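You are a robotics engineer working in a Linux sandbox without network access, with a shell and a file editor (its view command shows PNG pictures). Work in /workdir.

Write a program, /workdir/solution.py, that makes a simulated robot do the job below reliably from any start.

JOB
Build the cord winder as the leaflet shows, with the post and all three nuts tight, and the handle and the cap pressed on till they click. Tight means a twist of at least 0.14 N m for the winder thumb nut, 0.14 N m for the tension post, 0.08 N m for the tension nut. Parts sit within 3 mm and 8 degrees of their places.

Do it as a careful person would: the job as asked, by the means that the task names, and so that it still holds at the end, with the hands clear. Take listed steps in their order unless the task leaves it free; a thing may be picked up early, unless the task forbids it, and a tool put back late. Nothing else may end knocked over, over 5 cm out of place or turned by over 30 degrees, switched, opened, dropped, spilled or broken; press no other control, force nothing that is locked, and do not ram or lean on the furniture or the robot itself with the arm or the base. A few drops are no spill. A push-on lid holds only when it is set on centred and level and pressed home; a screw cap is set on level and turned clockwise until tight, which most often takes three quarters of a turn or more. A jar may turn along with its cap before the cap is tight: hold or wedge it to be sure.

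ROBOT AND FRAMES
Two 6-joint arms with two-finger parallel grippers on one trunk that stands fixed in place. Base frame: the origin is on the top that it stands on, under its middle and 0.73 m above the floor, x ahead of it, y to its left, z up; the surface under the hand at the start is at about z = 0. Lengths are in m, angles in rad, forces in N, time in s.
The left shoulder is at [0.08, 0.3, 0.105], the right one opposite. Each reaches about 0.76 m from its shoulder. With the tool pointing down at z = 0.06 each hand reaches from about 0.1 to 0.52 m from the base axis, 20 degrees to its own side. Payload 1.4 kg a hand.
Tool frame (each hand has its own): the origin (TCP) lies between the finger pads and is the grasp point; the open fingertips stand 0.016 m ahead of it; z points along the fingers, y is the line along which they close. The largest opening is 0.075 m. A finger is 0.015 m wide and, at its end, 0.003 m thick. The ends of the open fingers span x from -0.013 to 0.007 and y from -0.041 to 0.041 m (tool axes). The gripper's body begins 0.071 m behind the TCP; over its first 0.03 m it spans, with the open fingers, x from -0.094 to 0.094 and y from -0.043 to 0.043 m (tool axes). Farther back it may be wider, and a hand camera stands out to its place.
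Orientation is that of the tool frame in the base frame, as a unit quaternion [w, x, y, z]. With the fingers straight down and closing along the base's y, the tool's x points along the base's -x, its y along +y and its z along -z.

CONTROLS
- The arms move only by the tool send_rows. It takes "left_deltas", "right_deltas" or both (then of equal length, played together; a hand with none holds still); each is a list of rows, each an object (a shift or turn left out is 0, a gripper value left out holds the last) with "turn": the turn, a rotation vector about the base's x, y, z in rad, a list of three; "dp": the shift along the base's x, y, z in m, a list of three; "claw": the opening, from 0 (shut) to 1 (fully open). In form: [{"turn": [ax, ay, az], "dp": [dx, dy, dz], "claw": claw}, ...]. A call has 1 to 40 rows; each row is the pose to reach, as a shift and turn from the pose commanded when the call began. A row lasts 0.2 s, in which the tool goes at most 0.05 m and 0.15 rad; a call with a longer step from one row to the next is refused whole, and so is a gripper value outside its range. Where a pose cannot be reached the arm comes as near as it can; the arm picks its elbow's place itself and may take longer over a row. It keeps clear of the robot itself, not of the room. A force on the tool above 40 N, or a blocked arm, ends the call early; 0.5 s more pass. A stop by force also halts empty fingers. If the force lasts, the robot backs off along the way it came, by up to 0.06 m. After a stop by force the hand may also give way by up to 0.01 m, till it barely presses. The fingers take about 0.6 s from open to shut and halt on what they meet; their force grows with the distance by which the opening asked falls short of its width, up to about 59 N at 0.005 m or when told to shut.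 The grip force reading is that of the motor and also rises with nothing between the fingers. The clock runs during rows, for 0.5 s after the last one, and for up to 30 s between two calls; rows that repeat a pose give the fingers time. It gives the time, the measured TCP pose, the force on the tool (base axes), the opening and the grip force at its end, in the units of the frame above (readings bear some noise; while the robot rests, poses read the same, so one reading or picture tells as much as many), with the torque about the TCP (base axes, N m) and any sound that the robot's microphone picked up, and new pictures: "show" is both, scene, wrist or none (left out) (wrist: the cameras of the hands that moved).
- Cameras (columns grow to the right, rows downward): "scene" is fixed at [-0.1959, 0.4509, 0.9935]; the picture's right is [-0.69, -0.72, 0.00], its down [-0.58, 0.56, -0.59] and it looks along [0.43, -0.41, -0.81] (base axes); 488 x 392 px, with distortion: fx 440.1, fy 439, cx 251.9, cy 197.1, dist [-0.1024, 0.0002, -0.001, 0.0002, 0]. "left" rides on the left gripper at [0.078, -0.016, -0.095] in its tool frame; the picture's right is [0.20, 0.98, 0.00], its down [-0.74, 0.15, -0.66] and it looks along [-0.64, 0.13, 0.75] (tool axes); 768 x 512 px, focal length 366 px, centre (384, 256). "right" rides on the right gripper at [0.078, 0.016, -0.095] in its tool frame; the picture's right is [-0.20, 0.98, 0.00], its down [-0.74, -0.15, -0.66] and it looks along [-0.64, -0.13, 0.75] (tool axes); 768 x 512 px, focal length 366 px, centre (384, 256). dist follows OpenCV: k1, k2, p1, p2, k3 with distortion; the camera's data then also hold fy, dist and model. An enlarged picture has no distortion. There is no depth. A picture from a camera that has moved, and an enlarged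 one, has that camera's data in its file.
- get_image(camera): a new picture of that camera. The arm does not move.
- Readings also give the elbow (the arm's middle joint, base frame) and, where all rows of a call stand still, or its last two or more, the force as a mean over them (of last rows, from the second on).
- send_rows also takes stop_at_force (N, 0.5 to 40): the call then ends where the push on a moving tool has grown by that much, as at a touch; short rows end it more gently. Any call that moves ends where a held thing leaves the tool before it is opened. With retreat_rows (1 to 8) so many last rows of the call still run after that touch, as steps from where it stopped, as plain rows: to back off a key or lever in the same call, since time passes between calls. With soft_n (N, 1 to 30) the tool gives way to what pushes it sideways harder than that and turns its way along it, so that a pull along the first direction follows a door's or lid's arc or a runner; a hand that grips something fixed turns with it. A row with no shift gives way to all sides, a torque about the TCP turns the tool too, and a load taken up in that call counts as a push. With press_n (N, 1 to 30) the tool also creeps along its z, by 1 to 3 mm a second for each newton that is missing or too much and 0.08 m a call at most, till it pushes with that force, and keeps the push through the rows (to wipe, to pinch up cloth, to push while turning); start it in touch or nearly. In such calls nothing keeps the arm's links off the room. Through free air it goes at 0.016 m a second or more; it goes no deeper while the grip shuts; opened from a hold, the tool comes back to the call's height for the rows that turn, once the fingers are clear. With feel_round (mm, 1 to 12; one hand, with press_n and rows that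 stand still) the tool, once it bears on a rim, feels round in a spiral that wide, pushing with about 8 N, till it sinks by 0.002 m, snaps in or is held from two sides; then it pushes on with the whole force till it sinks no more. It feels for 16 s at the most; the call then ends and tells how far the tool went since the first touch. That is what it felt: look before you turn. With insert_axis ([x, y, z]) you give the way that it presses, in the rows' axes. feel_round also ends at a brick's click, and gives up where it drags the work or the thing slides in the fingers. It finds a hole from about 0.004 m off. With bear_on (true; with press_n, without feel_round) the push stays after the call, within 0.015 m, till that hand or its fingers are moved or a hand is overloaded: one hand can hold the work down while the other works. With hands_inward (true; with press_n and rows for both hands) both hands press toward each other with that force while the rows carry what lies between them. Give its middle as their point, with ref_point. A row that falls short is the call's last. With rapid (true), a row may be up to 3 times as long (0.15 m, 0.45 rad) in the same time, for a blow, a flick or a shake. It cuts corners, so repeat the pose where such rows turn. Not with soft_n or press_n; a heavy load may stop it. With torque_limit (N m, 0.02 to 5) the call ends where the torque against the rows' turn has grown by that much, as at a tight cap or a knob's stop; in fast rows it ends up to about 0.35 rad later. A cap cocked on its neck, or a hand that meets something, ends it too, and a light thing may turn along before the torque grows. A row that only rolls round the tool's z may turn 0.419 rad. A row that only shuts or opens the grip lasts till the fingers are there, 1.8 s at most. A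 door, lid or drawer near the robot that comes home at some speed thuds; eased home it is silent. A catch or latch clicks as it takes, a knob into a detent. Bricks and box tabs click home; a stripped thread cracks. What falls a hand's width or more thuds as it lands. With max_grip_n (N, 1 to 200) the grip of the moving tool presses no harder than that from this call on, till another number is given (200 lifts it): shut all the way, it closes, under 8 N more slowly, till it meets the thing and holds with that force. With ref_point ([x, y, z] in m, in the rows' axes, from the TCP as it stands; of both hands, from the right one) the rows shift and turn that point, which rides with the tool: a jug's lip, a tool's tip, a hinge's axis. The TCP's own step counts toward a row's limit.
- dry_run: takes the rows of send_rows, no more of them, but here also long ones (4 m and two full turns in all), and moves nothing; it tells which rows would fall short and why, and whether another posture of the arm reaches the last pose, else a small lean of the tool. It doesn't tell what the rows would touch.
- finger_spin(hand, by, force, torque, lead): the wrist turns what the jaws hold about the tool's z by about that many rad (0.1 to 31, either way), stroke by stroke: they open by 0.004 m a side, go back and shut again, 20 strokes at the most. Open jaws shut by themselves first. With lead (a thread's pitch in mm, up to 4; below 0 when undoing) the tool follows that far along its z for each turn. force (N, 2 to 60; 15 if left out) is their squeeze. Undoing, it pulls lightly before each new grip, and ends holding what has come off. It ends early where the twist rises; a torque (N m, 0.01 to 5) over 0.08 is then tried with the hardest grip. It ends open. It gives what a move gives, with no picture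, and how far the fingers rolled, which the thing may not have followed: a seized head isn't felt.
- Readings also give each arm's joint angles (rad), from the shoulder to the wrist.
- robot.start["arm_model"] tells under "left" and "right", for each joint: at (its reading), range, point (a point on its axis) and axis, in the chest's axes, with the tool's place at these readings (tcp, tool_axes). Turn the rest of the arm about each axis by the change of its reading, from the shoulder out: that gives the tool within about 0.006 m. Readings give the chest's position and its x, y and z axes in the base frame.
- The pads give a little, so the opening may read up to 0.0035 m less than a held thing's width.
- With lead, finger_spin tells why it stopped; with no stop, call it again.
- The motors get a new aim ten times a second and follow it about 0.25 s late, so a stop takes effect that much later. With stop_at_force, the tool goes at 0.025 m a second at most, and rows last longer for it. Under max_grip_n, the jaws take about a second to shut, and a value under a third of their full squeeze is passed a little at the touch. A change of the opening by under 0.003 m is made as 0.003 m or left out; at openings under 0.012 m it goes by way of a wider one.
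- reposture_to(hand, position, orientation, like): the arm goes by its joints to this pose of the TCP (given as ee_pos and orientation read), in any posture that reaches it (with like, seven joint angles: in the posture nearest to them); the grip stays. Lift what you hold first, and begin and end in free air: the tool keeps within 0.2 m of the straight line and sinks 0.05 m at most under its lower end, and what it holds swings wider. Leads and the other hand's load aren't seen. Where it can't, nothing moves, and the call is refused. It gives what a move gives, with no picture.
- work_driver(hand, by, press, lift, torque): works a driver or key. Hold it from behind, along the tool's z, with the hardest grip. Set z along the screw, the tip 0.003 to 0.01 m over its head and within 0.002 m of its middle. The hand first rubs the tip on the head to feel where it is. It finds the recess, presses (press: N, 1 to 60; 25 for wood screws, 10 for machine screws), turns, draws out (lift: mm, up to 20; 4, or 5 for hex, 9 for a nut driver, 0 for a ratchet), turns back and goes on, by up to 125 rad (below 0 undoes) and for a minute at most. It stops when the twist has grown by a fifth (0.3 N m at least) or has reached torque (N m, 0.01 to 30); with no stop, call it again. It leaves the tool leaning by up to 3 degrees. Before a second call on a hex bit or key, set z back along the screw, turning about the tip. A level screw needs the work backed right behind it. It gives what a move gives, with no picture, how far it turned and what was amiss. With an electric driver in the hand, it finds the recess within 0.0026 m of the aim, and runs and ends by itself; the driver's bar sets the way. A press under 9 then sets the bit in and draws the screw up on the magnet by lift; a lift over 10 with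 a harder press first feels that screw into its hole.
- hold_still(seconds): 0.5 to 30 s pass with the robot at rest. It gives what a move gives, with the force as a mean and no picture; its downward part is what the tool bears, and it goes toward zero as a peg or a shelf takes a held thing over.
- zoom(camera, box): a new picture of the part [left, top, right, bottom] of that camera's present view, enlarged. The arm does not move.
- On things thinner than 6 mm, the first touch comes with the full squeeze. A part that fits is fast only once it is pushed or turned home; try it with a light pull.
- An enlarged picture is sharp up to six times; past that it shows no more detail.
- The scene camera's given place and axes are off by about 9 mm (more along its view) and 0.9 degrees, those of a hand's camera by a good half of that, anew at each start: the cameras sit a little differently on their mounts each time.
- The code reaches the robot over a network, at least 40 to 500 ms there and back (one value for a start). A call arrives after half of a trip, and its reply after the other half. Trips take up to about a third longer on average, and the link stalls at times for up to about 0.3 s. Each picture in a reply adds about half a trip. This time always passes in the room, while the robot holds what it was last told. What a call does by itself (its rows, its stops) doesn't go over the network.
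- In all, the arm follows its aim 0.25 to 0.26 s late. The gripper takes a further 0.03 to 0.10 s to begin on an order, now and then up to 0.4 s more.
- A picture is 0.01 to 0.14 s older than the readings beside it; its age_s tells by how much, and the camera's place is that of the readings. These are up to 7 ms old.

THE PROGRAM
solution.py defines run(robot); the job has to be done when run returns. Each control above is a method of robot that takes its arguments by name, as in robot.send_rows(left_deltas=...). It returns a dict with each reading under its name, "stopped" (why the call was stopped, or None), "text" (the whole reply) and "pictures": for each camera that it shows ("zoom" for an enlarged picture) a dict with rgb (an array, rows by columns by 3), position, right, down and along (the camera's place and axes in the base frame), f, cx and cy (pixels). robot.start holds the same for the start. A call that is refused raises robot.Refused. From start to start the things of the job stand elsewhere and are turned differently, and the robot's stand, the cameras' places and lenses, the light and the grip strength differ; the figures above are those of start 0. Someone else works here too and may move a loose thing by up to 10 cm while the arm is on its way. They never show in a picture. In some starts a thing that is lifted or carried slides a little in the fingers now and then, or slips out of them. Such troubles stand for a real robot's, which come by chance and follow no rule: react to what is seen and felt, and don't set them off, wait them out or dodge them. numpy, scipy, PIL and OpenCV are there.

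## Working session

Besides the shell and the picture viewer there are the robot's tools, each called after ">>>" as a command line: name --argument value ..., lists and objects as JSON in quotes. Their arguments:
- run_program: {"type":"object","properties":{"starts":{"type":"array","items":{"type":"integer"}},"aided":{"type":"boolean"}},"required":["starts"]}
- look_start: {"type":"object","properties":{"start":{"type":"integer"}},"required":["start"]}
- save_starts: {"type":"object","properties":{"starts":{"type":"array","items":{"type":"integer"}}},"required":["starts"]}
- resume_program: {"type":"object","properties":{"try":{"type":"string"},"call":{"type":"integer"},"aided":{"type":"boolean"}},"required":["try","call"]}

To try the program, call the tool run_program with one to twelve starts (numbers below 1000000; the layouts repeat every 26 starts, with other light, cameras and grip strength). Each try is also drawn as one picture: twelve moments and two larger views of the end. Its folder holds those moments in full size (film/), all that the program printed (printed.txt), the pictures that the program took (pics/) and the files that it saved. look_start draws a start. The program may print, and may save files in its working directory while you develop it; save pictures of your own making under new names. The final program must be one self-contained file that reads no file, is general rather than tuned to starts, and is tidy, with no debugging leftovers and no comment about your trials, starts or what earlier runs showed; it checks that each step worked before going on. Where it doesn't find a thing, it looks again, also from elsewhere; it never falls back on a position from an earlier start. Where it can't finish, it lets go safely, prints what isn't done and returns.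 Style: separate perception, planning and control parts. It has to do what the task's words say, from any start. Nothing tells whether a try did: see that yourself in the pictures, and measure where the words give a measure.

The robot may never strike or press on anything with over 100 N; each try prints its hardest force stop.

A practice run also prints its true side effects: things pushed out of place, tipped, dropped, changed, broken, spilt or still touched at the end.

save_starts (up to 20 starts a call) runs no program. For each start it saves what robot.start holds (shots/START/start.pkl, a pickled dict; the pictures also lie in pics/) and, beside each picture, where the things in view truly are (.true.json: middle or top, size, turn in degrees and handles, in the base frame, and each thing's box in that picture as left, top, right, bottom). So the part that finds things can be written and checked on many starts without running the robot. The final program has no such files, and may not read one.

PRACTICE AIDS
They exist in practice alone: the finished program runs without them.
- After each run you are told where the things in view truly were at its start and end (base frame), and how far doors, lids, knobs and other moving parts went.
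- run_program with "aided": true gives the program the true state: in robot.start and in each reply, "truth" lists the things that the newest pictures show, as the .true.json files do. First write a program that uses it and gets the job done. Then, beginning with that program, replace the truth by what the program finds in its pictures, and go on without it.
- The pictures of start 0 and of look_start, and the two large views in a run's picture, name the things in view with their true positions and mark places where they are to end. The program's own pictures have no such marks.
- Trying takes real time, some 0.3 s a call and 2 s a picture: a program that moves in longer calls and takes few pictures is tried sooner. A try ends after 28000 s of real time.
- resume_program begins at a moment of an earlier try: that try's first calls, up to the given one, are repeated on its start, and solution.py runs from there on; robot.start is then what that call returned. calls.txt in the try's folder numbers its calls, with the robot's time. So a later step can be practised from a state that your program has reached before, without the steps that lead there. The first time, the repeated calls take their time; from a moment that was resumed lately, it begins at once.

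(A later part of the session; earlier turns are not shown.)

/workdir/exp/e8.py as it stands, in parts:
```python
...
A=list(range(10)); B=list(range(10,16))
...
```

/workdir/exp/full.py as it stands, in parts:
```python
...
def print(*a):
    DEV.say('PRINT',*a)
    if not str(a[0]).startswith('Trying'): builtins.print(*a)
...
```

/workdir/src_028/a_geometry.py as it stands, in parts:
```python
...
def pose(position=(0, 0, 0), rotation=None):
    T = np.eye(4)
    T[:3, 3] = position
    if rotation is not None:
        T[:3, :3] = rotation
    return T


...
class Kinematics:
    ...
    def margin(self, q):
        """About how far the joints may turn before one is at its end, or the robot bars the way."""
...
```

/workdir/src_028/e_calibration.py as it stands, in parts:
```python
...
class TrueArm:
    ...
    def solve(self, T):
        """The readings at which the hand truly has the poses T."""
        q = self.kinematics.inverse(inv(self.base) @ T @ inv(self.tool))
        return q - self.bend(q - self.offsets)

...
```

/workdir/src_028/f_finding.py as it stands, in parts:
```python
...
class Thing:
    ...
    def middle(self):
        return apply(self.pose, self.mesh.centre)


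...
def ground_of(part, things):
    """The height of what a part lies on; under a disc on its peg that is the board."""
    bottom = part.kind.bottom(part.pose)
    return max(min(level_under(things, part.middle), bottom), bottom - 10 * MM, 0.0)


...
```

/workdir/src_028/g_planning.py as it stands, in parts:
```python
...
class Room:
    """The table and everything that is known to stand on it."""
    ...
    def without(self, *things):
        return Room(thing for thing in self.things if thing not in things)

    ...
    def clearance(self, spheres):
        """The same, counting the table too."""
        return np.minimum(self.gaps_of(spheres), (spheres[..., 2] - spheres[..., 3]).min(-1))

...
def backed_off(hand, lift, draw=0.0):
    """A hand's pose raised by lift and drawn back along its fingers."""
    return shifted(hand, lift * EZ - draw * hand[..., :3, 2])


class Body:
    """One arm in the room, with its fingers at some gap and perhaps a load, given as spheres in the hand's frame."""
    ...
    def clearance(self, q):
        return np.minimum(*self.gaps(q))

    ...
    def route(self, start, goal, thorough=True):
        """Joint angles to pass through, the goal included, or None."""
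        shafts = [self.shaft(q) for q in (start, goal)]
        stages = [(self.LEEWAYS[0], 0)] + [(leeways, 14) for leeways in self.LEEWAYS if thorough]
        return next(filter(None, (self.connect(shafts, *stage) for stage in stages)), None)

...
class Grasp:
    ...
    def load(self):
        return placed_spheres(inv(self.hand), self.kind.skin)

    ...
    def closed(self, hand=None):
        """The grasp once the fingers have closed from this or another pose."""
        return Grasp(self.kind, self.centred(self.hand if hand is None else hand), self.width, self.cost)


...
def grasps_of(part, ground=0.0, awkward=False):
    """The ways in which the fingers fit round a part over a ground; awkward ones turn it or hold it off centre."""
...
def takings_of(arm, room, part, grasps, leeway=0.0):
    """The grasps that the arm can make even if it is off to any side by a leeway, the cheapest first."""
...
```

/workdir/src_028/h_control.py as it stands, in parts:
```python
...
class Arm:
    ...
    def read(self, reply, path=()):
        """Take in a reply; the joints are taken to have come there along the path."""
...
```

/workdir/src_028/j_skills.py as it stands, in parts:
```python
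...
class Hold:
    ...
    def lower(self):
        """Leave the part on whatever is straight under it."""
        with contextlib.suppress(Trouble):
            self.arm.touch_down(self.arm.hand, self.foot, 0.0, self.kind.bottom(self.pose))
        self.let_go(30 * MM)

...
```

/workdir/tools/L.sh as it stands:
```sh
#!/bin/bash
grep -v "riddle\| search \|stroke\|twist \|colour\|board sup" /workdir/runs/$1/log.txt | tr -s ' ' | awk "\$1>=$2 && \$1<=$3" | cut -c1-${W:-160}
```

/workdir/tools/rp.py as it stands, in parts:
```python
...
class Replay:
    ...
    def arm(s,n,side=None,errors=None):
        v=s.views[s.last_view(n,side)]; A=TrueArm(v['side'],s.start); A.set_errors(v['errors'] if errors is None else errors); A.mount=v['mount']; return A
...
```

```bash
cd /workdir && cat > tools/t30.py <<'EOF'
exec(open('/workdir/tools/rp.py').read())
import sys
for run in sys.argv[1:]:
    R=Replay(run)
    n=max(m for m in R.views if m<1000)
    steps=[int(l.split()[0]) for l in open(R.run+'/log.txt') if 'STEP cord guide' in l]
    if steps: n=steps[0]
    things=R.things(n); A=R.arm(n,'right')
    guide=next(t for t in things if t.kind is GUIDE)
    room=Room([t for t in things if not (t.kind and t.kind is not GUIDE and t.middle[2]<0.06 and t.kind is not TENSION_NUT and not steps)])
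    print(run,'guide',guide.middle*1e3,'r %.3f'%np.linalg.norm((guide.middle-A.kinematics.origin)[:2]), 'cones',[t.middle[:2].round(2).tolist() for t in things if t.mesh is CONE][:0])
    for awk in (False,):
      for t in takings_of(A,room,guide,grasps_of(guide,ground_of(guide,room.things),awk))[:6]:
        H=guide.pose@t.grasp.hand; g=t.grasp.closed()
        out=[]
        for lift,draw in ((0,0),(15,0),(28,0),(28,23),(48,23)):
            q=A.solve(backed_off(H,lift*MM,draw*MM)); b=Body(A,room.without(guide),g.width,g.load)
            out.append('%d/%d m%.3f c%.0f'%(lift,draw,A.kinematics.margin(q),b.clearance(q)*1e3))
            if (lift,draw)==(28,23): out.append('route' if b.route(q,Rig.PARKED) else 'NOROUTE'); qq=q
        print('  lean %.0f w %.0f cost %.1f'%(t.grasp.lean/DEG,t.grasp.width*1e3,t.cost),' '.join(out),qq.round(2).tolist())
print(A.kinematics.lower.round(2).tolist(),A.kinematics.upper.round(2).tolist(),A.kinematics.STRETCHED)
EOF
python tools/t30.py 029_start74 029_start140; grep -h -B8 "pull out" runs/029_start140/log.txt | tail -12 | cut -c1-150; grep -h -A12 "STEP cord guide" runs/02[67]*/log.txt | grep -E "plan|pull" | paste - - | cut -c1-150;  grep -h "pull out" runs/02[67]*/log.txt | awk '{print $4}' | paste -s
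```

```text
029_start74 guide [ 663.  -337.4   40.9] r 0.604 cones []
  lean 54 w 8 cost 2.0 0/0 m0.137 c-5 15/0 m0.124 c3 28/0 m0.110 c16 28/23 m0.120 c30 route 48/23 m0.094 c30 [-0.24, 0.89, -0.71, -0.84, 0.77, 0.82]
  lean 50 w 8 cost 2.2 0/0 m0.101 c-5 15/0 m0.083 c3 28/0 m0.063 c16 28/23 m0.074 c30 route 48/23 m0.031 c30 [-0.23, 0.96, -0.89, -0.68, 0.71, 0.84]
  lean 54 w 18 cost 3.9 0/0 m0.161 c-5 15/0 m0.149 c3 28/0 m0.137 c16 28/23 m0.149 c30 route 48/23 m0.127 c30 [0.13, 0.82, -0.59, -0.95, -0.69, -0.61]
  lean 50 w 18 cost 3.9 0/0 m0.127 c-5 15/0 m0.112 c3 28/0 m0.096 c16 28/23 m0.108 c30 route 48/23 m0.078 c30 [0.11, 0.88, -0.76, -0.79, -0.63, -0.64]
  lean 45 w 18 cost 5.1 0/0 m0.070 c-5 15/0 m0.044 c3 28/0 m0.009 c16 28/23 m0.029 c30 route 48/23 m-1.000 cnan [0.09, 1.02, -1.07, -0.55, -0.57, -0.66]
  lean 45 w 19 cost 5.4 0/0 m0.181 c-5 15/0 m0.169 c3 28/0 m0.156 c16 28/23 m0.175 c30 route 48/23 m0.153 c30 [-0.01, 0.71, -0.49, -1.02, -0.15, -0.11]
029_start140 guide [ 341.9 -479.2    9.2] r 0.334 cones []
  lean 91 w 8 cost 0.3 0/0 m0.355 c0 15/0 m0.346 c15 28/0 m0.337 c28 28/23 m0.320 c30 route 48/23 m0.303 c30 [-0.47, 0.32, 0.09, -0.5, 0.0, 0.97]
  lean 91 w 8 cost 0.3 0/0 m0.352 c0 15/0 m0.343 c15 28/0 m0.334 c28 28/23 m0.317 c30 route 48/23 m0.300 c30 [-0.46, 0.33, 0.08, -0.5, 0.0, 0.96]
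  lean 91 w 8 cost 0.3 0/0 m0.350 c0 15/0 m0.340 c15 28/0 m0.331 c28 28/23 m0.314 c30 route 48/23 m0.297 c30 [-0.45, 0.33, 0.07, -0.49, 0.0, 0.95]
  lean 83 w 8 cost 0.3 0/0 m0.374 c0 15/0 m0.364 c15 28/0 m0.355 c28 28/23 m0.339 c30 route 48/23 m0.322 c30 [-0.54, 0.24, 0.17, -0.57, 0.12, 1.04]
  lean 83 w 8 cost 0.3 0/0 m0.371 c0 15/0 m0.362 c15 28/0 m0.353 c28 28/23 m0.337 c30 route 48/23 m0.320 c30 [-0.53, 0.25, 0.16, -0.57, 0.12, 1.03]
  lean 83 w 8 cost 0.3 0/0 m0.369 c0 15/0 m0.360 c15 28/0 m0.350 c28 28/23 m0.335 c30 route 48/23 m0.318 c30 [-0.52, 0.26, 0.15, -0.57, 0.12, 1.02]
[-2.58, -1.54, -1.54, -3.11, -1.54, -2.06] [3.02, 2.06, 1.48, -0.03, 1.54, 2.06] -1.19
 898   closed gap 27.0 of 28.0 [1.4 0.2 0.6] [-1.7  0.4  0.4]
 899   pull out 2.9 [ 1.   0.7 -1.5]
--
 920   board sup 0.88 vis 0.40 False [-1.   0.7  0.2  0.1 -0.   0. ]
 921  inspect tension disc right [ 518.6 -332.4   23.8] 179/z22/0.84/1.00 179/z22/0.81/0.95 lead 0.57
 921  plan 3.0 ('right', 172) 
 924   board sup 0.49 vis 0.23 True [ 3.3  0.2 -0.5  0.  -0.5 -0.2]
 924   board sup 0.34 vis 0.65 False [ 2.3 -0.9  0.2  0.2 -0.3 -0.2]
 925   refit sup 0.89 [5.3 0.3 2.3] doubt 1.5
 928   touch below 9.0 None [1.4 0.5 0.9]
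 929   closed gap 27.0 of 28.0 [ 0.1 -0.8 -1. ] [0.2 1.  1.6]
 930   pull out 2.0 [3.8 0.2 0. ]
 925  plan 6.7 ('right', 54) 	1031  plan 5.3 ('right', 54) 
 988  plan 5.3 ('right', 54) 	 927  plan 6.0 ('right', 50) 
 936   pull out 3.5 [-1.   1.2 -0.4]	 872  plan 25.2 ('right', 50) layover
 879   pull out -0.52 [-5.7 -0.1 -1. ]	 891  plan 6.4 ('right', 50) 
 898   pull out 0.97 [-2.1  1.1 -1.5]	 872  plan 6.6 ('right', 54) 
 880   pull out 4.2 [ 0.2  0.3 -1.9]	 801  plan 23.3 ('right', 50) layover
 808   pull out 1.2 [-4.7  0.5 -1. ]	1027  plan 2.8 ('right', 8) 
1035   pull out 1.4 [-0.1 -0.6 -1.3]	 925  plan 3.6 ('right', 24) 
 932   pull out 3.0 [-2.   2.1 -1.1]	1133  plan 6.5 ('right', 50) 
1140   pull out -1.1 [-4.1 -0.2 -1.4]	 943  plan 2.9 ('right', 8) 
 950   pull out 4.0 [-0.3 -0.5 -1.1]	 983  plan 2.8 ('right', 0) 
 992   pull out 1.9 [-1.  -0.1 -1.4]	1054  plan 6.5 ('right', 50) 
1065   pull out 2.4 [-3.9  0.4 -1.4]	1021  plan 3.4 ('right', 16) 
1028   pull out -1.1 [-3.5  2.9 -2. ]	 951  plan 6.1 ('right', 50) 
 960   pull out -0.74 [-3.   1.5 -0.8]	 942  plan 2.8 ('right', 0) 
 950   pull out 1.8 [-0.3 -0.2 -1.5]	
2.7	-1.7	5.1	3.2	1.4	3.2	4.3	5.9	0.79	2.0	3.5	3.2	0.57	-0.47	0.67	-0.52	1.4	2.3	0.97	3.6	5.5	4.2	2.3	-0.67	1.2	3.2	0.94	1.4	1.9	1.6	3.0	2.4	3.8	-1.1	1.3	2.4	4.0	-0.82	0.82	1.9	3.8	2.4	2.4	2.1	2.3	-1.1	2.6	0.73	-0.74	-0.34	1.2	1.8
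```

```bash
cd /workdir && python - <<'EOF'
import cv2,numpy as np
d='runs/028_start74/pics/'
ims=[cv2.resize(cv2.imread(d+n+'.png'),(576,384)) for n in ('981_right','988_zoom','990_right','991_zoom','993_right','994_zoom')]
cv2.imwrite('v/g74.png',np.clip(np.vstack([np.hstack(ims[i:i+2]) for i in (0,2,4)])*1.6,0,255).astype(np.uint8))
EOF
```

```text
(no output)
```

View /workdir/v/g74.png

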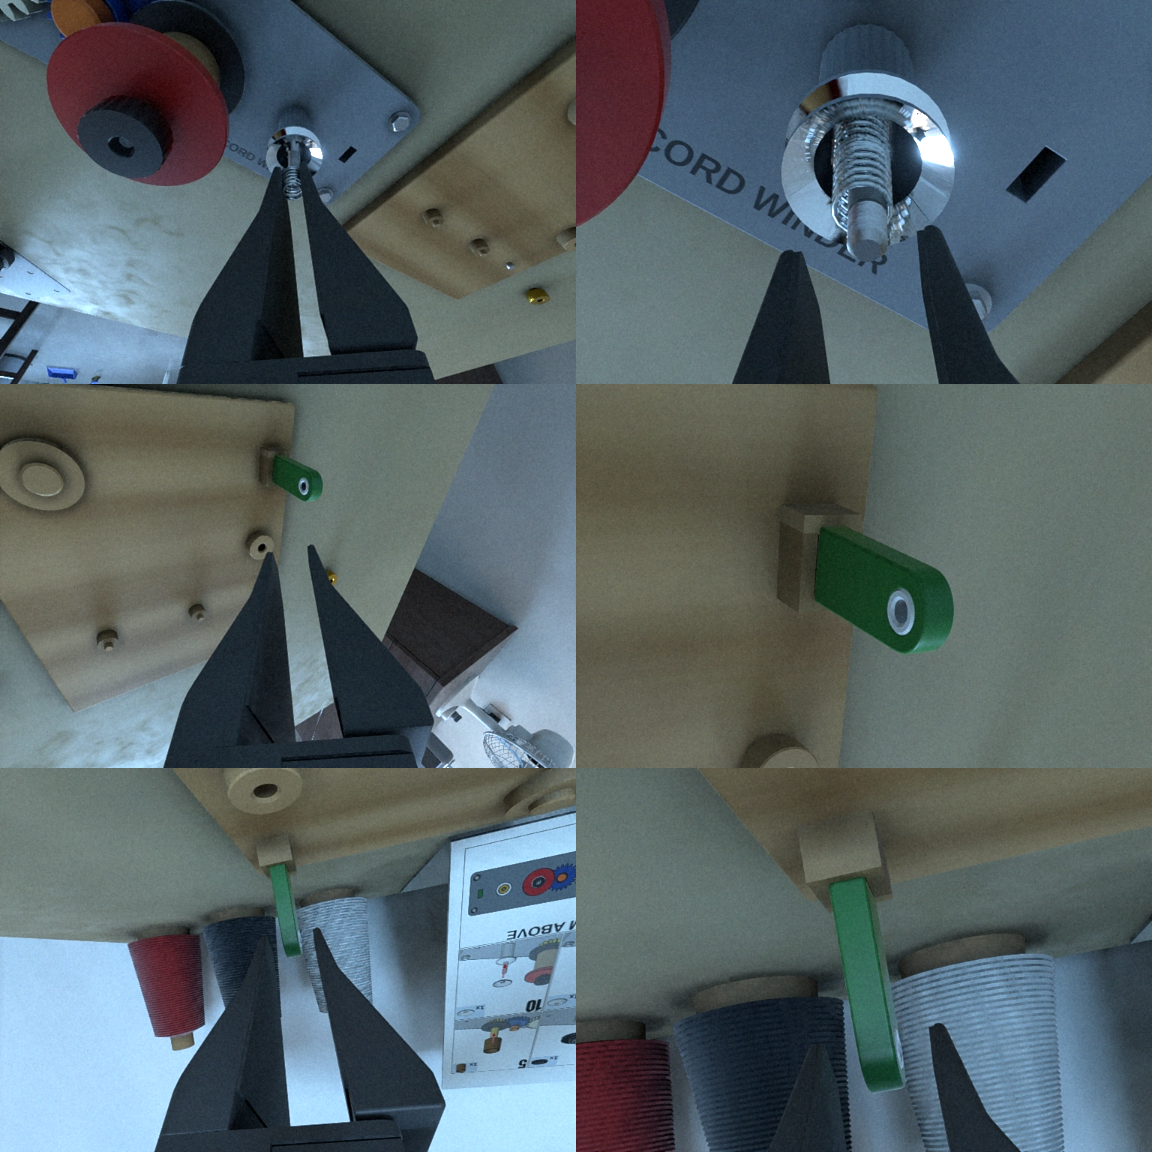

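```bash
cd /workdir && ls runs/028_start74/pics | grep -E "^1[0-9]{3}_.*png" | paste -s; python - <<'EOF'
import cv2,numpy as np,glob
fs=sorted(glob.glob('runs/028_start74/pics/1[0-9][0-9][0-9]_*.png'))[:4]
ims=[cv2.resize(cv2.imread(f),(576,384)) for f in fs]
cv2.imwrite('v/g74b.png',np.clip(np.vstack([np.hstack(ims[i:i+2]) for i in (0,2)])*1.6,0,255).astype(np.uint8))
EOF
grep -n -i -B1 -A3 "guide" runs/029_start140/log.txt | cut -c1-170 | head -60
```

```text
1009_right.png	1010_zoom.png	1012_right.png	1013_zoom.png
25-  60   board sup 0.83 vis 1.00 False [-2.1  1.1 -2.  -0.1  0.3  0. ]
26:  60  search 0 ['pinion', 'handle', 'core', 'gear', 'nut', 'disc', 'nut', 'guide', 'cap', 'wheel', 'flange', 'post', 'spring', 'flange'] interest 360.2
27-  63   board sup 0.78 vis 0.92 True [-0.25 -0.23  0.14 -0.13 -0.19  0.07]
28-  63   board sup 0.89 vis 0.78 False [-1.2 -0.9  1.2 -0.  -0.1 -0.1]
29-  64   found idler gear [339.   28.9   9.7] tilt 0 sup 0.77 vis 0.89 [0.8 1.  0. ] rest
--
40-  74   found tension spring [ 662.8 -221.3    7. ] tilt 0 sup 0.62 vis 1.00 [1. 1. 0.] rest
41:  74  search 1 ['pinion', 'core', 'nut', 'guide', 'cap', 'wheel', 'post', 'flange'] interest 284.3
42-  77   board sup 0.86 vis 0.11 True [-1.3 -1.2  0.2  0.1  0.2 -0.1]
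43-  77   board sup 0.84 vis 0.70 False [-1.  -1.1 -1.3  0.1  0.1  0. ]
44-  78   found drive flange [ 722.7 -239.6    5.4] tilt 0 sup 0.72 vis 1.00 [0.8 1.  0. ] rest
--
46-  80   found thumb nut [ 359.7 -363.6    6.6] tilt 0 sup 0.72 vis 1.00 [0.8 1.  0. ] rest
47:  81   found cord guide [ 643.7 -296.4   41. ] tilt 0 sup 1.00 vis 0.83 [0.74 0.94 0.  ] rest
48-  81  search 2 ['core', 'wheel', 'pinion', 'cap'] interest 244.1
49-  83   board sup 0.00 vis 0.00 True [-0. -0. -0. -0.  0.  0.]
50-  83   board sup 0.00 vis 0.00 False [-0. -0.  0. -0.  0.  0.]
--
261- 479   board sup 0.81 vis 0.48 False [ 0.5 -0.3  1.3 -0.  -0.   0.1]
262: 480  inspect cord guide right [ 643.7 -296.4   41. ] 0/z13/0.99/1.00 0/z13/0.99/0.99 0/z13/0.99/0.99 lead 0.72
263: 480  aside cord guide right 54
264- 482   board sup 0.00 vis 0.00 True [-0.  0.  0. -0.  0. -0.]
265- 482   board sup 0.36 vis 0.35 False [ 1.9 -2.9  0.6 -0.1 -0.1 -0.1]
266- 483   refit sup 0.95 [4.7 2.2 2.9] doubt 2.0
--
505- 982   colour 681 0.96
506: 982 STEP cord guide t 1787 cpu 143
507- 984   board sup 0.00 vis 0.00 True [-0.  0. -0. -0. -0.  0.]
508- 984   board sup 0.00 vis 0.00 False [ 0. -0. -0. -0. -0. -0.]
509: 985  inspect cord guide right [ 341.9 -479.2    9.2] 90/z-0/0.80/1.00 90/z-0/0.79/0.97 90/z-0/0.79/0.97 90/z-0/0.54/0.38 90/z-0/0.54/0.38 lead 0.43
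510- 985  plan 5.3 ('right', 54) 
511- 987   board sup 0.00 vis 0.00 True [-0.  0. -0.  0.  0. -0.]
512- 987   board sup 0.00 vis 0.00 False [ 0.  0. -0.  0.  0.  0.]
```

View /workdir/v/g74b.png

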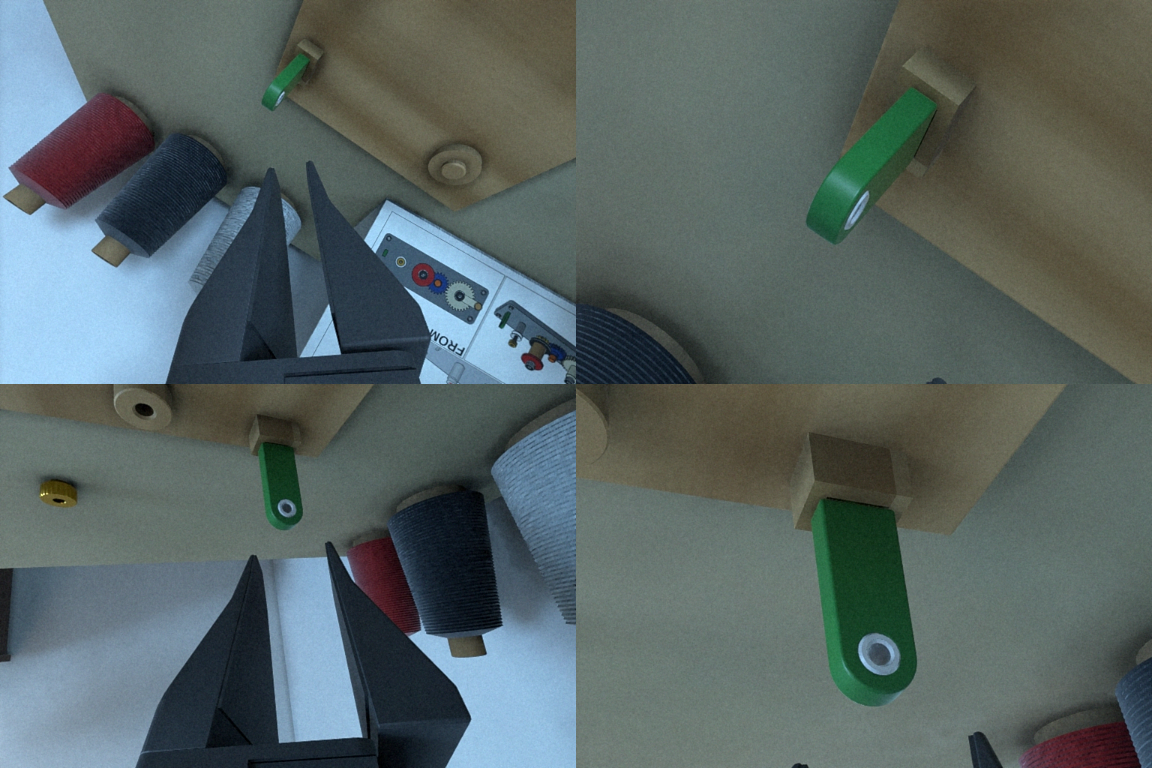

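```bash
cd /workdir && cat > tools/t31.py <<'EOF'
exec(open('/workdir/tools/rp.py').read())
R=Replay('029_start74'); n=max(m for m in R.views if m<1000)
things=R.things(n); A=R.arm(n,'right')
guide=next(t for t in things if t.kind is GUIDE)
room=Room([t for t in things if not (t.kind and t.kind is not GUIDE and t.middle[2]<0.06)])
ts=takings_of(A,room,guide,grasps_of(guide,ground_of(guide,room.things)))
for t in (ts[0],ts[4]):
  H=guide.pose@t.grasp.hand; g=t.grasp.closed()
  for lift in range(20,110,2):
    q=A.solve(backed_off(H,lift*MM,0)); b=Body(A,room.without(guide),g.width,g.load)
    if np.isnan(q).any(): break
    if A.kinematics.margin(q)<0.03: print(lift,'q2 %.3f m %.3f'%(q[2],A.kinematics.margin(q)),'route' if b.route(q,Rig.PARKED) else 'NOROUTE')
EOF
python tools/t31.py; python - <<'EOF'
import json,glob,numpy as np,os
fs=sorted(glob.glob('/workdir/runs/028_start140/pics/*_right.json'),key=lambda f:int(os.path.basename(f).split('_')[0]))
for f in fs:
    j=json.load(open(f)); p=np.array(j.get('position',j.get('pos'))); n=int(os.path.basename(f).split('_')[0])
    r=np.hypot(p[0]-0.08,p[1]+0.3)
    if r>0.5 and n>150: print(n,(p*1e3).round().tolist(),end='; ')
EOF
```

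```text
76 q2 -1.085 m 0.026 route
78 q2 -1.112 m 0.019 route
80 q2 -1.143 m 0.012 route
82 q2 -1.181 m 0.002 route
22 q2 -1.079 m 0.028 route
24 q2 -1.102 m 0.022 route
26 q2 -1.127 m 0.016 route
28 q2 -1.156 m 0.009 route
30 q2 -1.190 m -0.000 route
446 [597.0, -171.0, 213.0]; 449 [584.0, -155.0, 183.0]; 472 [597.0, -175.0, 214.0]; 475 [596.0, -262.0, 75.0]; 481 [612.0, -167.0, 223.0]; 484 [596.0, -260.0, 74.0]; 490 [613.0, -166.0, 223.0]; 494 [597.0, -260.0, 78.0]; 519 [642.0, -300.0, 178.0]; 544 [612.0, -166.0, 222.0]; 547 [597.0, -264.0, 78.0]; 554 [612.0, -166.0, 223.0]; 557 [596.0, -261.0, 75.0]; 563 [613.0, -166.0, 224.0]; 566 [596.0, -261.0, 76.0]; 572 [612.0, -166.0, 225.0]; 576 [595.0, -260.0, 76.0]; 582 [612.0, -166.0, 224.0]; 585 [596.0, -261.0, 77.0]; 591 [612.0, -165.0, 223.0]; 594 [614.0, -180.0, 212.0]; 619 [598.0, -173.0, 215.0]; 622 [659.0, -164.0, 177.0]; 633 [607.0, -84.0, 190.0]; 
```

```bash
cd /workdir && cat > solution.py <<'EOF'
def run(robot):
    s = robot.start
    print({k: v for k, v in s.items() if k.startswith("right")})
EOF
```

```text
(no output)
```

>>> resume_program --try "028_start74" --call 959

```text
start 74: the program ran to its end; ended at 1744 s after 0 calls; force stops 0; side effects: cw guide is still touched; picture: runs/030_start74/film.png
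truly, at the start (base frame, m): crank wheel middle [0.093, 0.092, 0.031], turned -167.0 degrees; idler gear middle [0.242, 0.055, 0.01], turned -134.0 degrees; reel pinion middle [0.269, 0.17, 0.035], turned 38.0 degrees; drive flange middle [0.491, -0.197, 0.006], turned -41.0 degrees; reel core middle [0.243, -0.285, 0.022], turned -78.0 degrees; top flange middle [0.242, -0.403, 0.006], turned 146.0 degrees; tension disc middle [0.497, -0.32, 0.02], turned -46.0 degrees; tension disc middle [0.542, -0.367, 0.023], turned -46.0 degrees; tension spring middle [0.453, -0.438, 0.007], turned -28.0 degrees; cord guide middle [0.668, -0.33, 0.041], turned -46.0 degrees; winder thumb nut middle [0.538, -0.534, 0.007], turned 7.0 degrees; winder thumb nut middle [0.443, -0.287, 0.012], turned -136.0 degrees; tension post middle [0.288, -0.138, 0.023], turned 22.0 degrees; tension nut middle [0.638, -0.489, 0.007], turned 7.0 degrees; winder parts board middle [0.563, -0.329, 0.013], turned -46.0 degrees; cord winder leaflet middle [0.548, 0.022, 0.133], turned -42.0 degrees
truly, at the end (base frame, m): idler gear middle [0.329, -0.145, 0.026], turned 28.0 degrees; reel pinion middle [0.358, -0.174, 0.051], turned -3.0 degrees; drive flange middle [0.357, -0.174, 0.036], turned -5.0 degrees; reel core middle [0.357, -0.173, 0.058], turned -133.0 degrees; top flange middle [0.358, -0.174, 0.08], turned 161.0 degrees; tension disc middle [0.402, -0.218, 0.054], turned 118.0 degrees; cord guide middle [0.661, -0.336, 0.066], turned -49.0 degrees; tension post middle [0.402, -0.218, 0.041], turned -99.0 degrees; tension nut middle [0.638, -0.489, 0.007], turned 7.0 degrees; winder parts board middle [0.559, -0.33, 0.013], turned -49.0 degrees; cord cone middle [0.799, -0.163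, 0.083], turned -45.0 degrees; cord cone middle [0.873, -0.251, 0.083], turned -45.0 degrees; cord cone middle [0.965, -0.322, 0.083], turned -45.0 degrees; cord winder leaflet middle [0.548, 0.022, 0.133], turned -42.0 degrees
{'right_ee_pos': [0.6579, -0.3369, 0.0904], 'right_orientation': [0.31, 0.111, 0.943, -0.045], 'right_contact_force': [-0.2, 0.2, 0.5], 'right_moment': [-0.01, 0.05, -0.04], 'right_finger_gap': 0.0183, 'right_finger_force': 28.0, 'right_joint angles': [-0.037, 1.162, 0.0, 0.241, 1.114, 1.703, 0.154], 'right_elbow': [0.3219, -0.3089, 0.2099], "right joints allow a turn about the tool's z of": [1.92, -0.698]}
```

```bash
cd /workdir && cp final_028.py solution.py && sed -n 170,262p src/a_geometry.py; grep -n -A16 "def solve" src/*.py | grep -v a_geom | head -40
```

```text
class Grid:
    """Square cells over the robot's surroundings; rows run along x and columns along y."""

    def __init__(self, pitch):
        self.pitch, self.corner = pitch, np.array([-0.4, -1.05])
        self.shape = (round(1.35 / pitch), round(2.1 / pitch))
        self.x, self.y = (self.corner[:, None, None] + np.indices(self.shape) * pitch).astype(np.float32)

    def index(self, points):
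        cells = np.round((np.asarray(points)[..., :2] - self.corner) / self.pitch).astype(int)
        return np.clip(cells[..., 0], 0, self.shape[0] - 1), np.clip(cells[..., 1], 0, self.shape[1] - 1)

    def distance_to(self, point):
        return np.hypot(self.x - point[0], self.y - point[1])


class Kinematics:
    """One arm as the robot reads it. Joints: yaw, shoulder, elbow, pitch, swing, roll; all zero with the tool down."""

    AXES = np.array([EZ, EY, EY, EY, EX, EZ])
    POINTS = np.array([[0, 0, 0], [0.02, 0, 0], [0.02, 0, 0.264], [0.265, 0, 0.324],
                       [0.265, 0, 0.25], [0.265, 0, 0.25]])
    TWISTS = np.array([twist(axis, point) for axis, point in zip(AXES, POINTS)])
    TOOL = pose([0.221, 0, 0.0837], np.diag([-1.0, 1.0, -1.0]))
    ZERO = np.array([0, 0, 1, 1, 1, 0]) * np.pi / 2
    REAL_JOINTS, STRETCHED = [0, 1, 3, 4, 5, 6], -1.19
    # The robot keeps these spheres of the tool's frame (x, y, z, radius) off the axis under the shoulder.
    GUARD = np.array([(-27, 0, -40, 128), (76, 15, -94, 90), (76, -15, -94, 90), (-38, 0, -66, 136)]) * MM

    def __init__(self, side, start):
        model = start["arm_model"][side]
        self.side, self.mirror = side, 1 if side == "left" else -1
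        self.signs = np.array([-self.mirror, 1, 1, 1, self.mirror, self.mirror])
        self.origin = np.array([*model["point"][0][:2], start["chest position"][2]])
        limits = (np.array(model["range"])[self.REAL_JOINTS].T - self.ZERO) * self.signs
        self.lower, self.upper, self.barred = limits.min(0), limits.max(0), np.zeros((0, 6))

    def from_reply(self, reply):
        """The joint angles that agree best with the rounded angles and tool pose in a reply."""
        q = (np.array(reply[self.side + "_joint angles"])[self.REAL_JOINTS] - self.ZERO) * self.signs
        w, x, y, z = reply[self.side + "_orientation"]
        read = pose(reply[self.side + "_ee_pos"], Rotation.from_quat([x, y, z, w]).as_matrix())
        weights = np.repeat([6.0, 0.7], 3)
        J = self.jacobian(q) * weights[:, None]
        return q + np.linalg.solve(J.T @ J + np.eye(6), J.T @ (difference(read, self.forward(q)) * weights))

    def links(self, q):
        """How each link has moved from where it is at zero angles."""
        moves = hinged(self.TWISTS, q)
        moves[..., 0, :3, 3] += self.origin
        for i in range(1, 6):
            moves[..., i, :, :] = moves[..., i - 1, :, :] @ moves[..., i, :, :]
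        return moves

    def forward(self, q):
        return self.links(q)[..., 5, :, :] @ self.TOOL

    def jacobian(self, q, point=None):
        """The step of a point that rides with the tool, by default the TCP, for a step of each joint."""
        links = self.links(q)
        point = (links[5] @ self.TOOL)[:3, 3] if point is None else point
        axes = np.einsum("nij,nj->ni", links[:, :3, :3], self.AXES)
        pivots = np.einsum("nij,nj->ni", links[:, :3, :3], self.POINTS) + links[:, :3, 3]
        return np.vstack([np.cross(axes, point - pivots).T, axes.T])

    def inverse(self, T):
        """The elbow-up joint angles for tool poses, not a number where too far; limits are not checked."""
        moved = T @ inv(self.TOOL)
        wrist = moved[..., :3, :3] @ self.POINTS[4] + moved[..., :3, 3] - self.origin
        yaw = azimuth(wrist)
        R = hinged(self.TWISTS[0], -yaw) @ moved
        lean = np.arctan2(R[..., 0, 2], R[..., 2, 2])
        swing = -np.arcsin(np.clip(R[..., 1, 2], -1, 1))
        roll = np.arctan2(R[..., 1, 0], R[..., 1, 1])
        upper, fore, hand = np.diff(self.POINTS[1:5], axis=0)
        x = np.hypot(wrist[..., 0], wrist[..., 1]) - self.POINTS[1, 0] - hand[2] * np.sin(lean)
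        z = wrist[..., 2] - hand[2] * np.cos(lean)
        a, b = np.linalg.norm(upper), np.linalg.norm(fore)
        cosine = (x * x + z * z - a * a - b * b) / (2 * a * b)
        bend = np.arccos(np.where(np.abs(cosine) < 0.99, cosine, np.nan))
        shoulder = np.arctan2(x, z) - np.arctan2(b * np.sin(bend), a + b * cosine)
        elbow = bend - np.arctan2(fore[0], fore[2])
        return np.stack([yaw, shoulder, elbow, lean - shoulder - elbow, swing, roll], -1)

    def margin(self, q):
        """About how far the joints may turn before one is at its end, or the robot bars the way."""
        guards = apply_each(self.forward(q), self.GUARD[:, :3])
        shoulder = np.linalg.norm(np.maximum(guards - self.origin, [-np.inf, -np.inf, 0]), axis=-1)
        gaps = shoulder - self.GUARD[:, 3]
        barred = np.linalg.norm((q[..., None, :] - self.barred) * [1, 1, 1, 0.6, 0.5, 0.3], axis=-1) - 0.08
        stretch = (q[..., 2:3] - self.STRETCHED) / 4
        return np.nan_to_num(np.concatenate([q - self.lower, self.upper - q, 4 * gaps, barred, stretch], -1).min(-1), nan=-1.0)
src/e_calibration.py:50:    def solve(self, T):
src/e_calibration.py-51-        """The readings at which the hand truly has the poses T."""
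src/e_calibration.py-52-        q = self.kinematics.inverse(inv(self.base) @ T @ inv(self.tool))
src/e_calibration.py-53-        return q - self.bend(q - self.offsets)
src/e_calibration.py-54-
src/e_calibration.py-55-    def sensitivity(self, q, lag, point):
src/e_calibration.py-56-        """The step of a point that rides with the hand for a change of each error; the first six are the joints'."""
src/e_calibration.py-57-        joints = self.kinematics.jacobian(q + self.bend(q, lag), apply(inv(self.base), point))
src/e_calibration.py-58-        joints = np.kron(np.eye(2), self.base[:3, :3]) @ joints
src/e_calibration.py-59-        hand = self.hand(q, lag)
src/e_calibration.py-60-        return np.hstack([joints, joints * lag, joints[:, 1:5] * self.loads(q), carry(point - self.kinematics.origin),
src/e_calibration.py-61-                          carry(point - hand[:3, 3]) @ np.kron(np.eye(2), hand[:3, :3])])
src/e_calibration.py-62-
src/e_calibration.py-63-
src/e_calibration.py-64-class Calibration:
src/e_calibration.py-65-    """Both arms' errors and the places of two landmarks, the plate and the board, from sightings of these."""
src/e_calibration.py-66-
--
src/i_survey.py:143:    def solve_riddle(self, kinds, visited):
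src/i_survey.py-144-        """Look closely at the patch that was most often taken for one of the kinds. Tells whether there was one."""
src/i_survey.py-145-        def beside(point, riddles):
src/i_survey.py-146-            return [riddle for riddle in riddles if np.linalg.norm((riddle[0] - point)[:2]) < 25 * MM]
src/i_survey.py-147-
src/i_survey.py-148-        riddles = [riddle for riddle in self.riddles if riddle[1] & kinds and len(beside(riddle[0], visited)) < 2
src/i_survey.py-149-                   and not any(part.kind in riddle[1] and np.linalg.norm(part.middle - riddle[0]) < part.mesh.size for part in self.loose())]
src/i_survey.py-150-        if not riddles:
src/i_survey.py-151-            return False
src/i_survey.py-152-        point = max(riddles, key=lambda riddle: min(len(beside(riddle[0], riddles)), 4) - 5 * len(beside(riddle[0], visited)))[0]
src/i_survey.py-153-        self.riddles = [riddle for riddle in self.riddles if np.linalg.norm((riddle[0] - point)[:2]) >= 25 * MM]
src/i_survey.py-154-        avoid = [direction for _, _, direction in beside(point, visited)]
src/i_survey.py-155-        try:
src/i_survey.py-156-            arm, view = self.rig.look_at(point, 45 * MM, avoid)
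src/i_survey.py-157-        except OutOfSight:
src/i_survey.py-158-            return False
src/i_survey.py-159-        visited.append((point, kinds, unit(view.camera[:3, 3] - point)))
```

```bash
cd /workdir && tools/L.sh 029_start140 440 560 | grep -v -E "board sup|riddle" | cut -c1-170 | head -50; sed -n 342,358p src/g_planning.py
```

```text
 440 check sup 0.61 vis 1.00 [ 0.1 -0.2 -0.9 -0.2 0.3 1. ]
 440 STEP drive flange t 806 cpu 64
 443 inspect drive flange right [ 722.7 -239.6 5.4] 0/z0/0.71/1.00 180/z-0/0.40/0.14 lead 0.43
 443 plan inf None 
 446 inspect tension spring right [ 662.8 -221.3 7. ] 1/z5/0.63/1.00 lead 0.36
 446 aside tension spring right 41
 449 refit sup 0.72 [0.16 0.03 0.18] doubt 2.1
 451 touch below 8.7 None [2.1 0. 2.7]
 455 closed gap 8.7 of 9.4 [-1.4 1.1 0.5] [-0.9 0. -0.1]
 459 load sup 0.31 [-0.5 0.2 0.7 0.1 -1.3 0.3]
 468 inspect drive flange right [ 725.7 -239.2 5.9] 0/z-0/0.73/1.00 180/z-0/0.35/0.05 lead 0.46
 468 plan inf None 
 468 shove drive flange right [-73.6 42.5 0. ] 46.0
 471 refit sup 0.74 [14.4 5.5 9.1] doubt 2.2
 471 PRINT Trying again, as the right arm cannot reach that far
 477 inspect drive flange right [ 740.2 -232. 14.4] 1/z0/0.73/1.00 179/z-1/0.44/0.21 lead 0.43
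 477 plan inf None 
 480 inspect cord guide right [ 643.7 -296.4 41. ] 0/z13/0.99/1.00 0/z13/0.99/0.99 0/z13/0.99/0.99 lead 0.72
 480 aside cord guide right 54
 483 refit sup 0.95 [4.7 2.2 2.9] doubt 2.0
 485 touch below 26.8 None [ 0.4 -0.7 1. ]
 487 closed gap 8.0 of 8.0 [0.31 0.73 0.29] [-2.7 -0.2 -0.2]
 488 pull out 6.0 [ 0.4 -0.1 -0.4]
 493 load sup 0.75 [-0.08 -0.18 0.07 -0.12 -0.67 -0.12]
 501 inspect drive flange right [ 726.6 -239.7 6.2] 0/z-0/0.74/1.00 180/z-0/0.36/0.06 lead 0.46
 501 plan inf None 
 501 shove drive flange right [-73.6 42.5 0. ] 42.0
 504 refit sup 0.71 [7.8 3.8 5.3] doubt 2.1
 507 touch below 2.0 0.1 [-4. -0.9 1.3]
 531 reject thumb nut [-34.8 -61.4 16. ] tilt 90 sup 0.45 vis 0.99 [0.77 0.85 0.36] rest
 550 reject thumb nut [ 2.7 109.5 11.4] tilt 90 sup 0.44 vis 1.00 [0.9 1. 0.6] rest
 554 inspect drive flange right [ 659.9 -192.7 12. ] 1/z8/0.66/1.00 176/z1/0.46/0.28 90/z-0/0.28/-0.14 93/z1/0.28/-0.16 lead 0.33
 554 plan 5.0 ('right', 41) 
 557 refit sup 0.76 [-2.5 1.4 -4.9] doubt 2.0
 560 touch below 1.0 -1.2 [-0.5 -0.1 1.5]
def strains_at(arms, spots):
    """How hard it is for each of the arms to work at each of the spots."""
    return np.array([((np.linalg.norm((spots - arm.kinematics.origin)[:, :2], axis=1) - 0.31) / 0.14) ** 4 for arm in arms])


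def ways_to_ease(room, arms, part):
    """The level shifts by which a part is free to slide to a roomier or nearer place, the best first."""
    ways = np.array([[0, 0, 0], *(length * MM * heading(angle) for angle in full_circle(24) for length in (25, 45, 65, 85))])
    poses = np.array([[shifted(part.pose, share * way) for share in np.linspace(0, 1, 12)] for way in ways])
    gaps = room.gaps_of(placed_spheres(poses, part.kind.skin))
    rolling = (1 - np.abs(unit(ways) @ part.pose[:3, 2])) * (abs(part.pose[2, 2]) < 0.5)
    around = room.gaps(part.middle + ways, 0.0, 70 * MM)
    costs = strains_at(arms, part.middle + ways).min(0) + 10 * (1 - around / (70 * MM)) ** 2
    good = (gaps.min(1) > min(gaps[0, 0], 2 * MM) - 1.5 * MM) & (costs < costs[0] - 0.5)
    return ways[good][np.argsort((costs + 2 * rolling)[good])]
```

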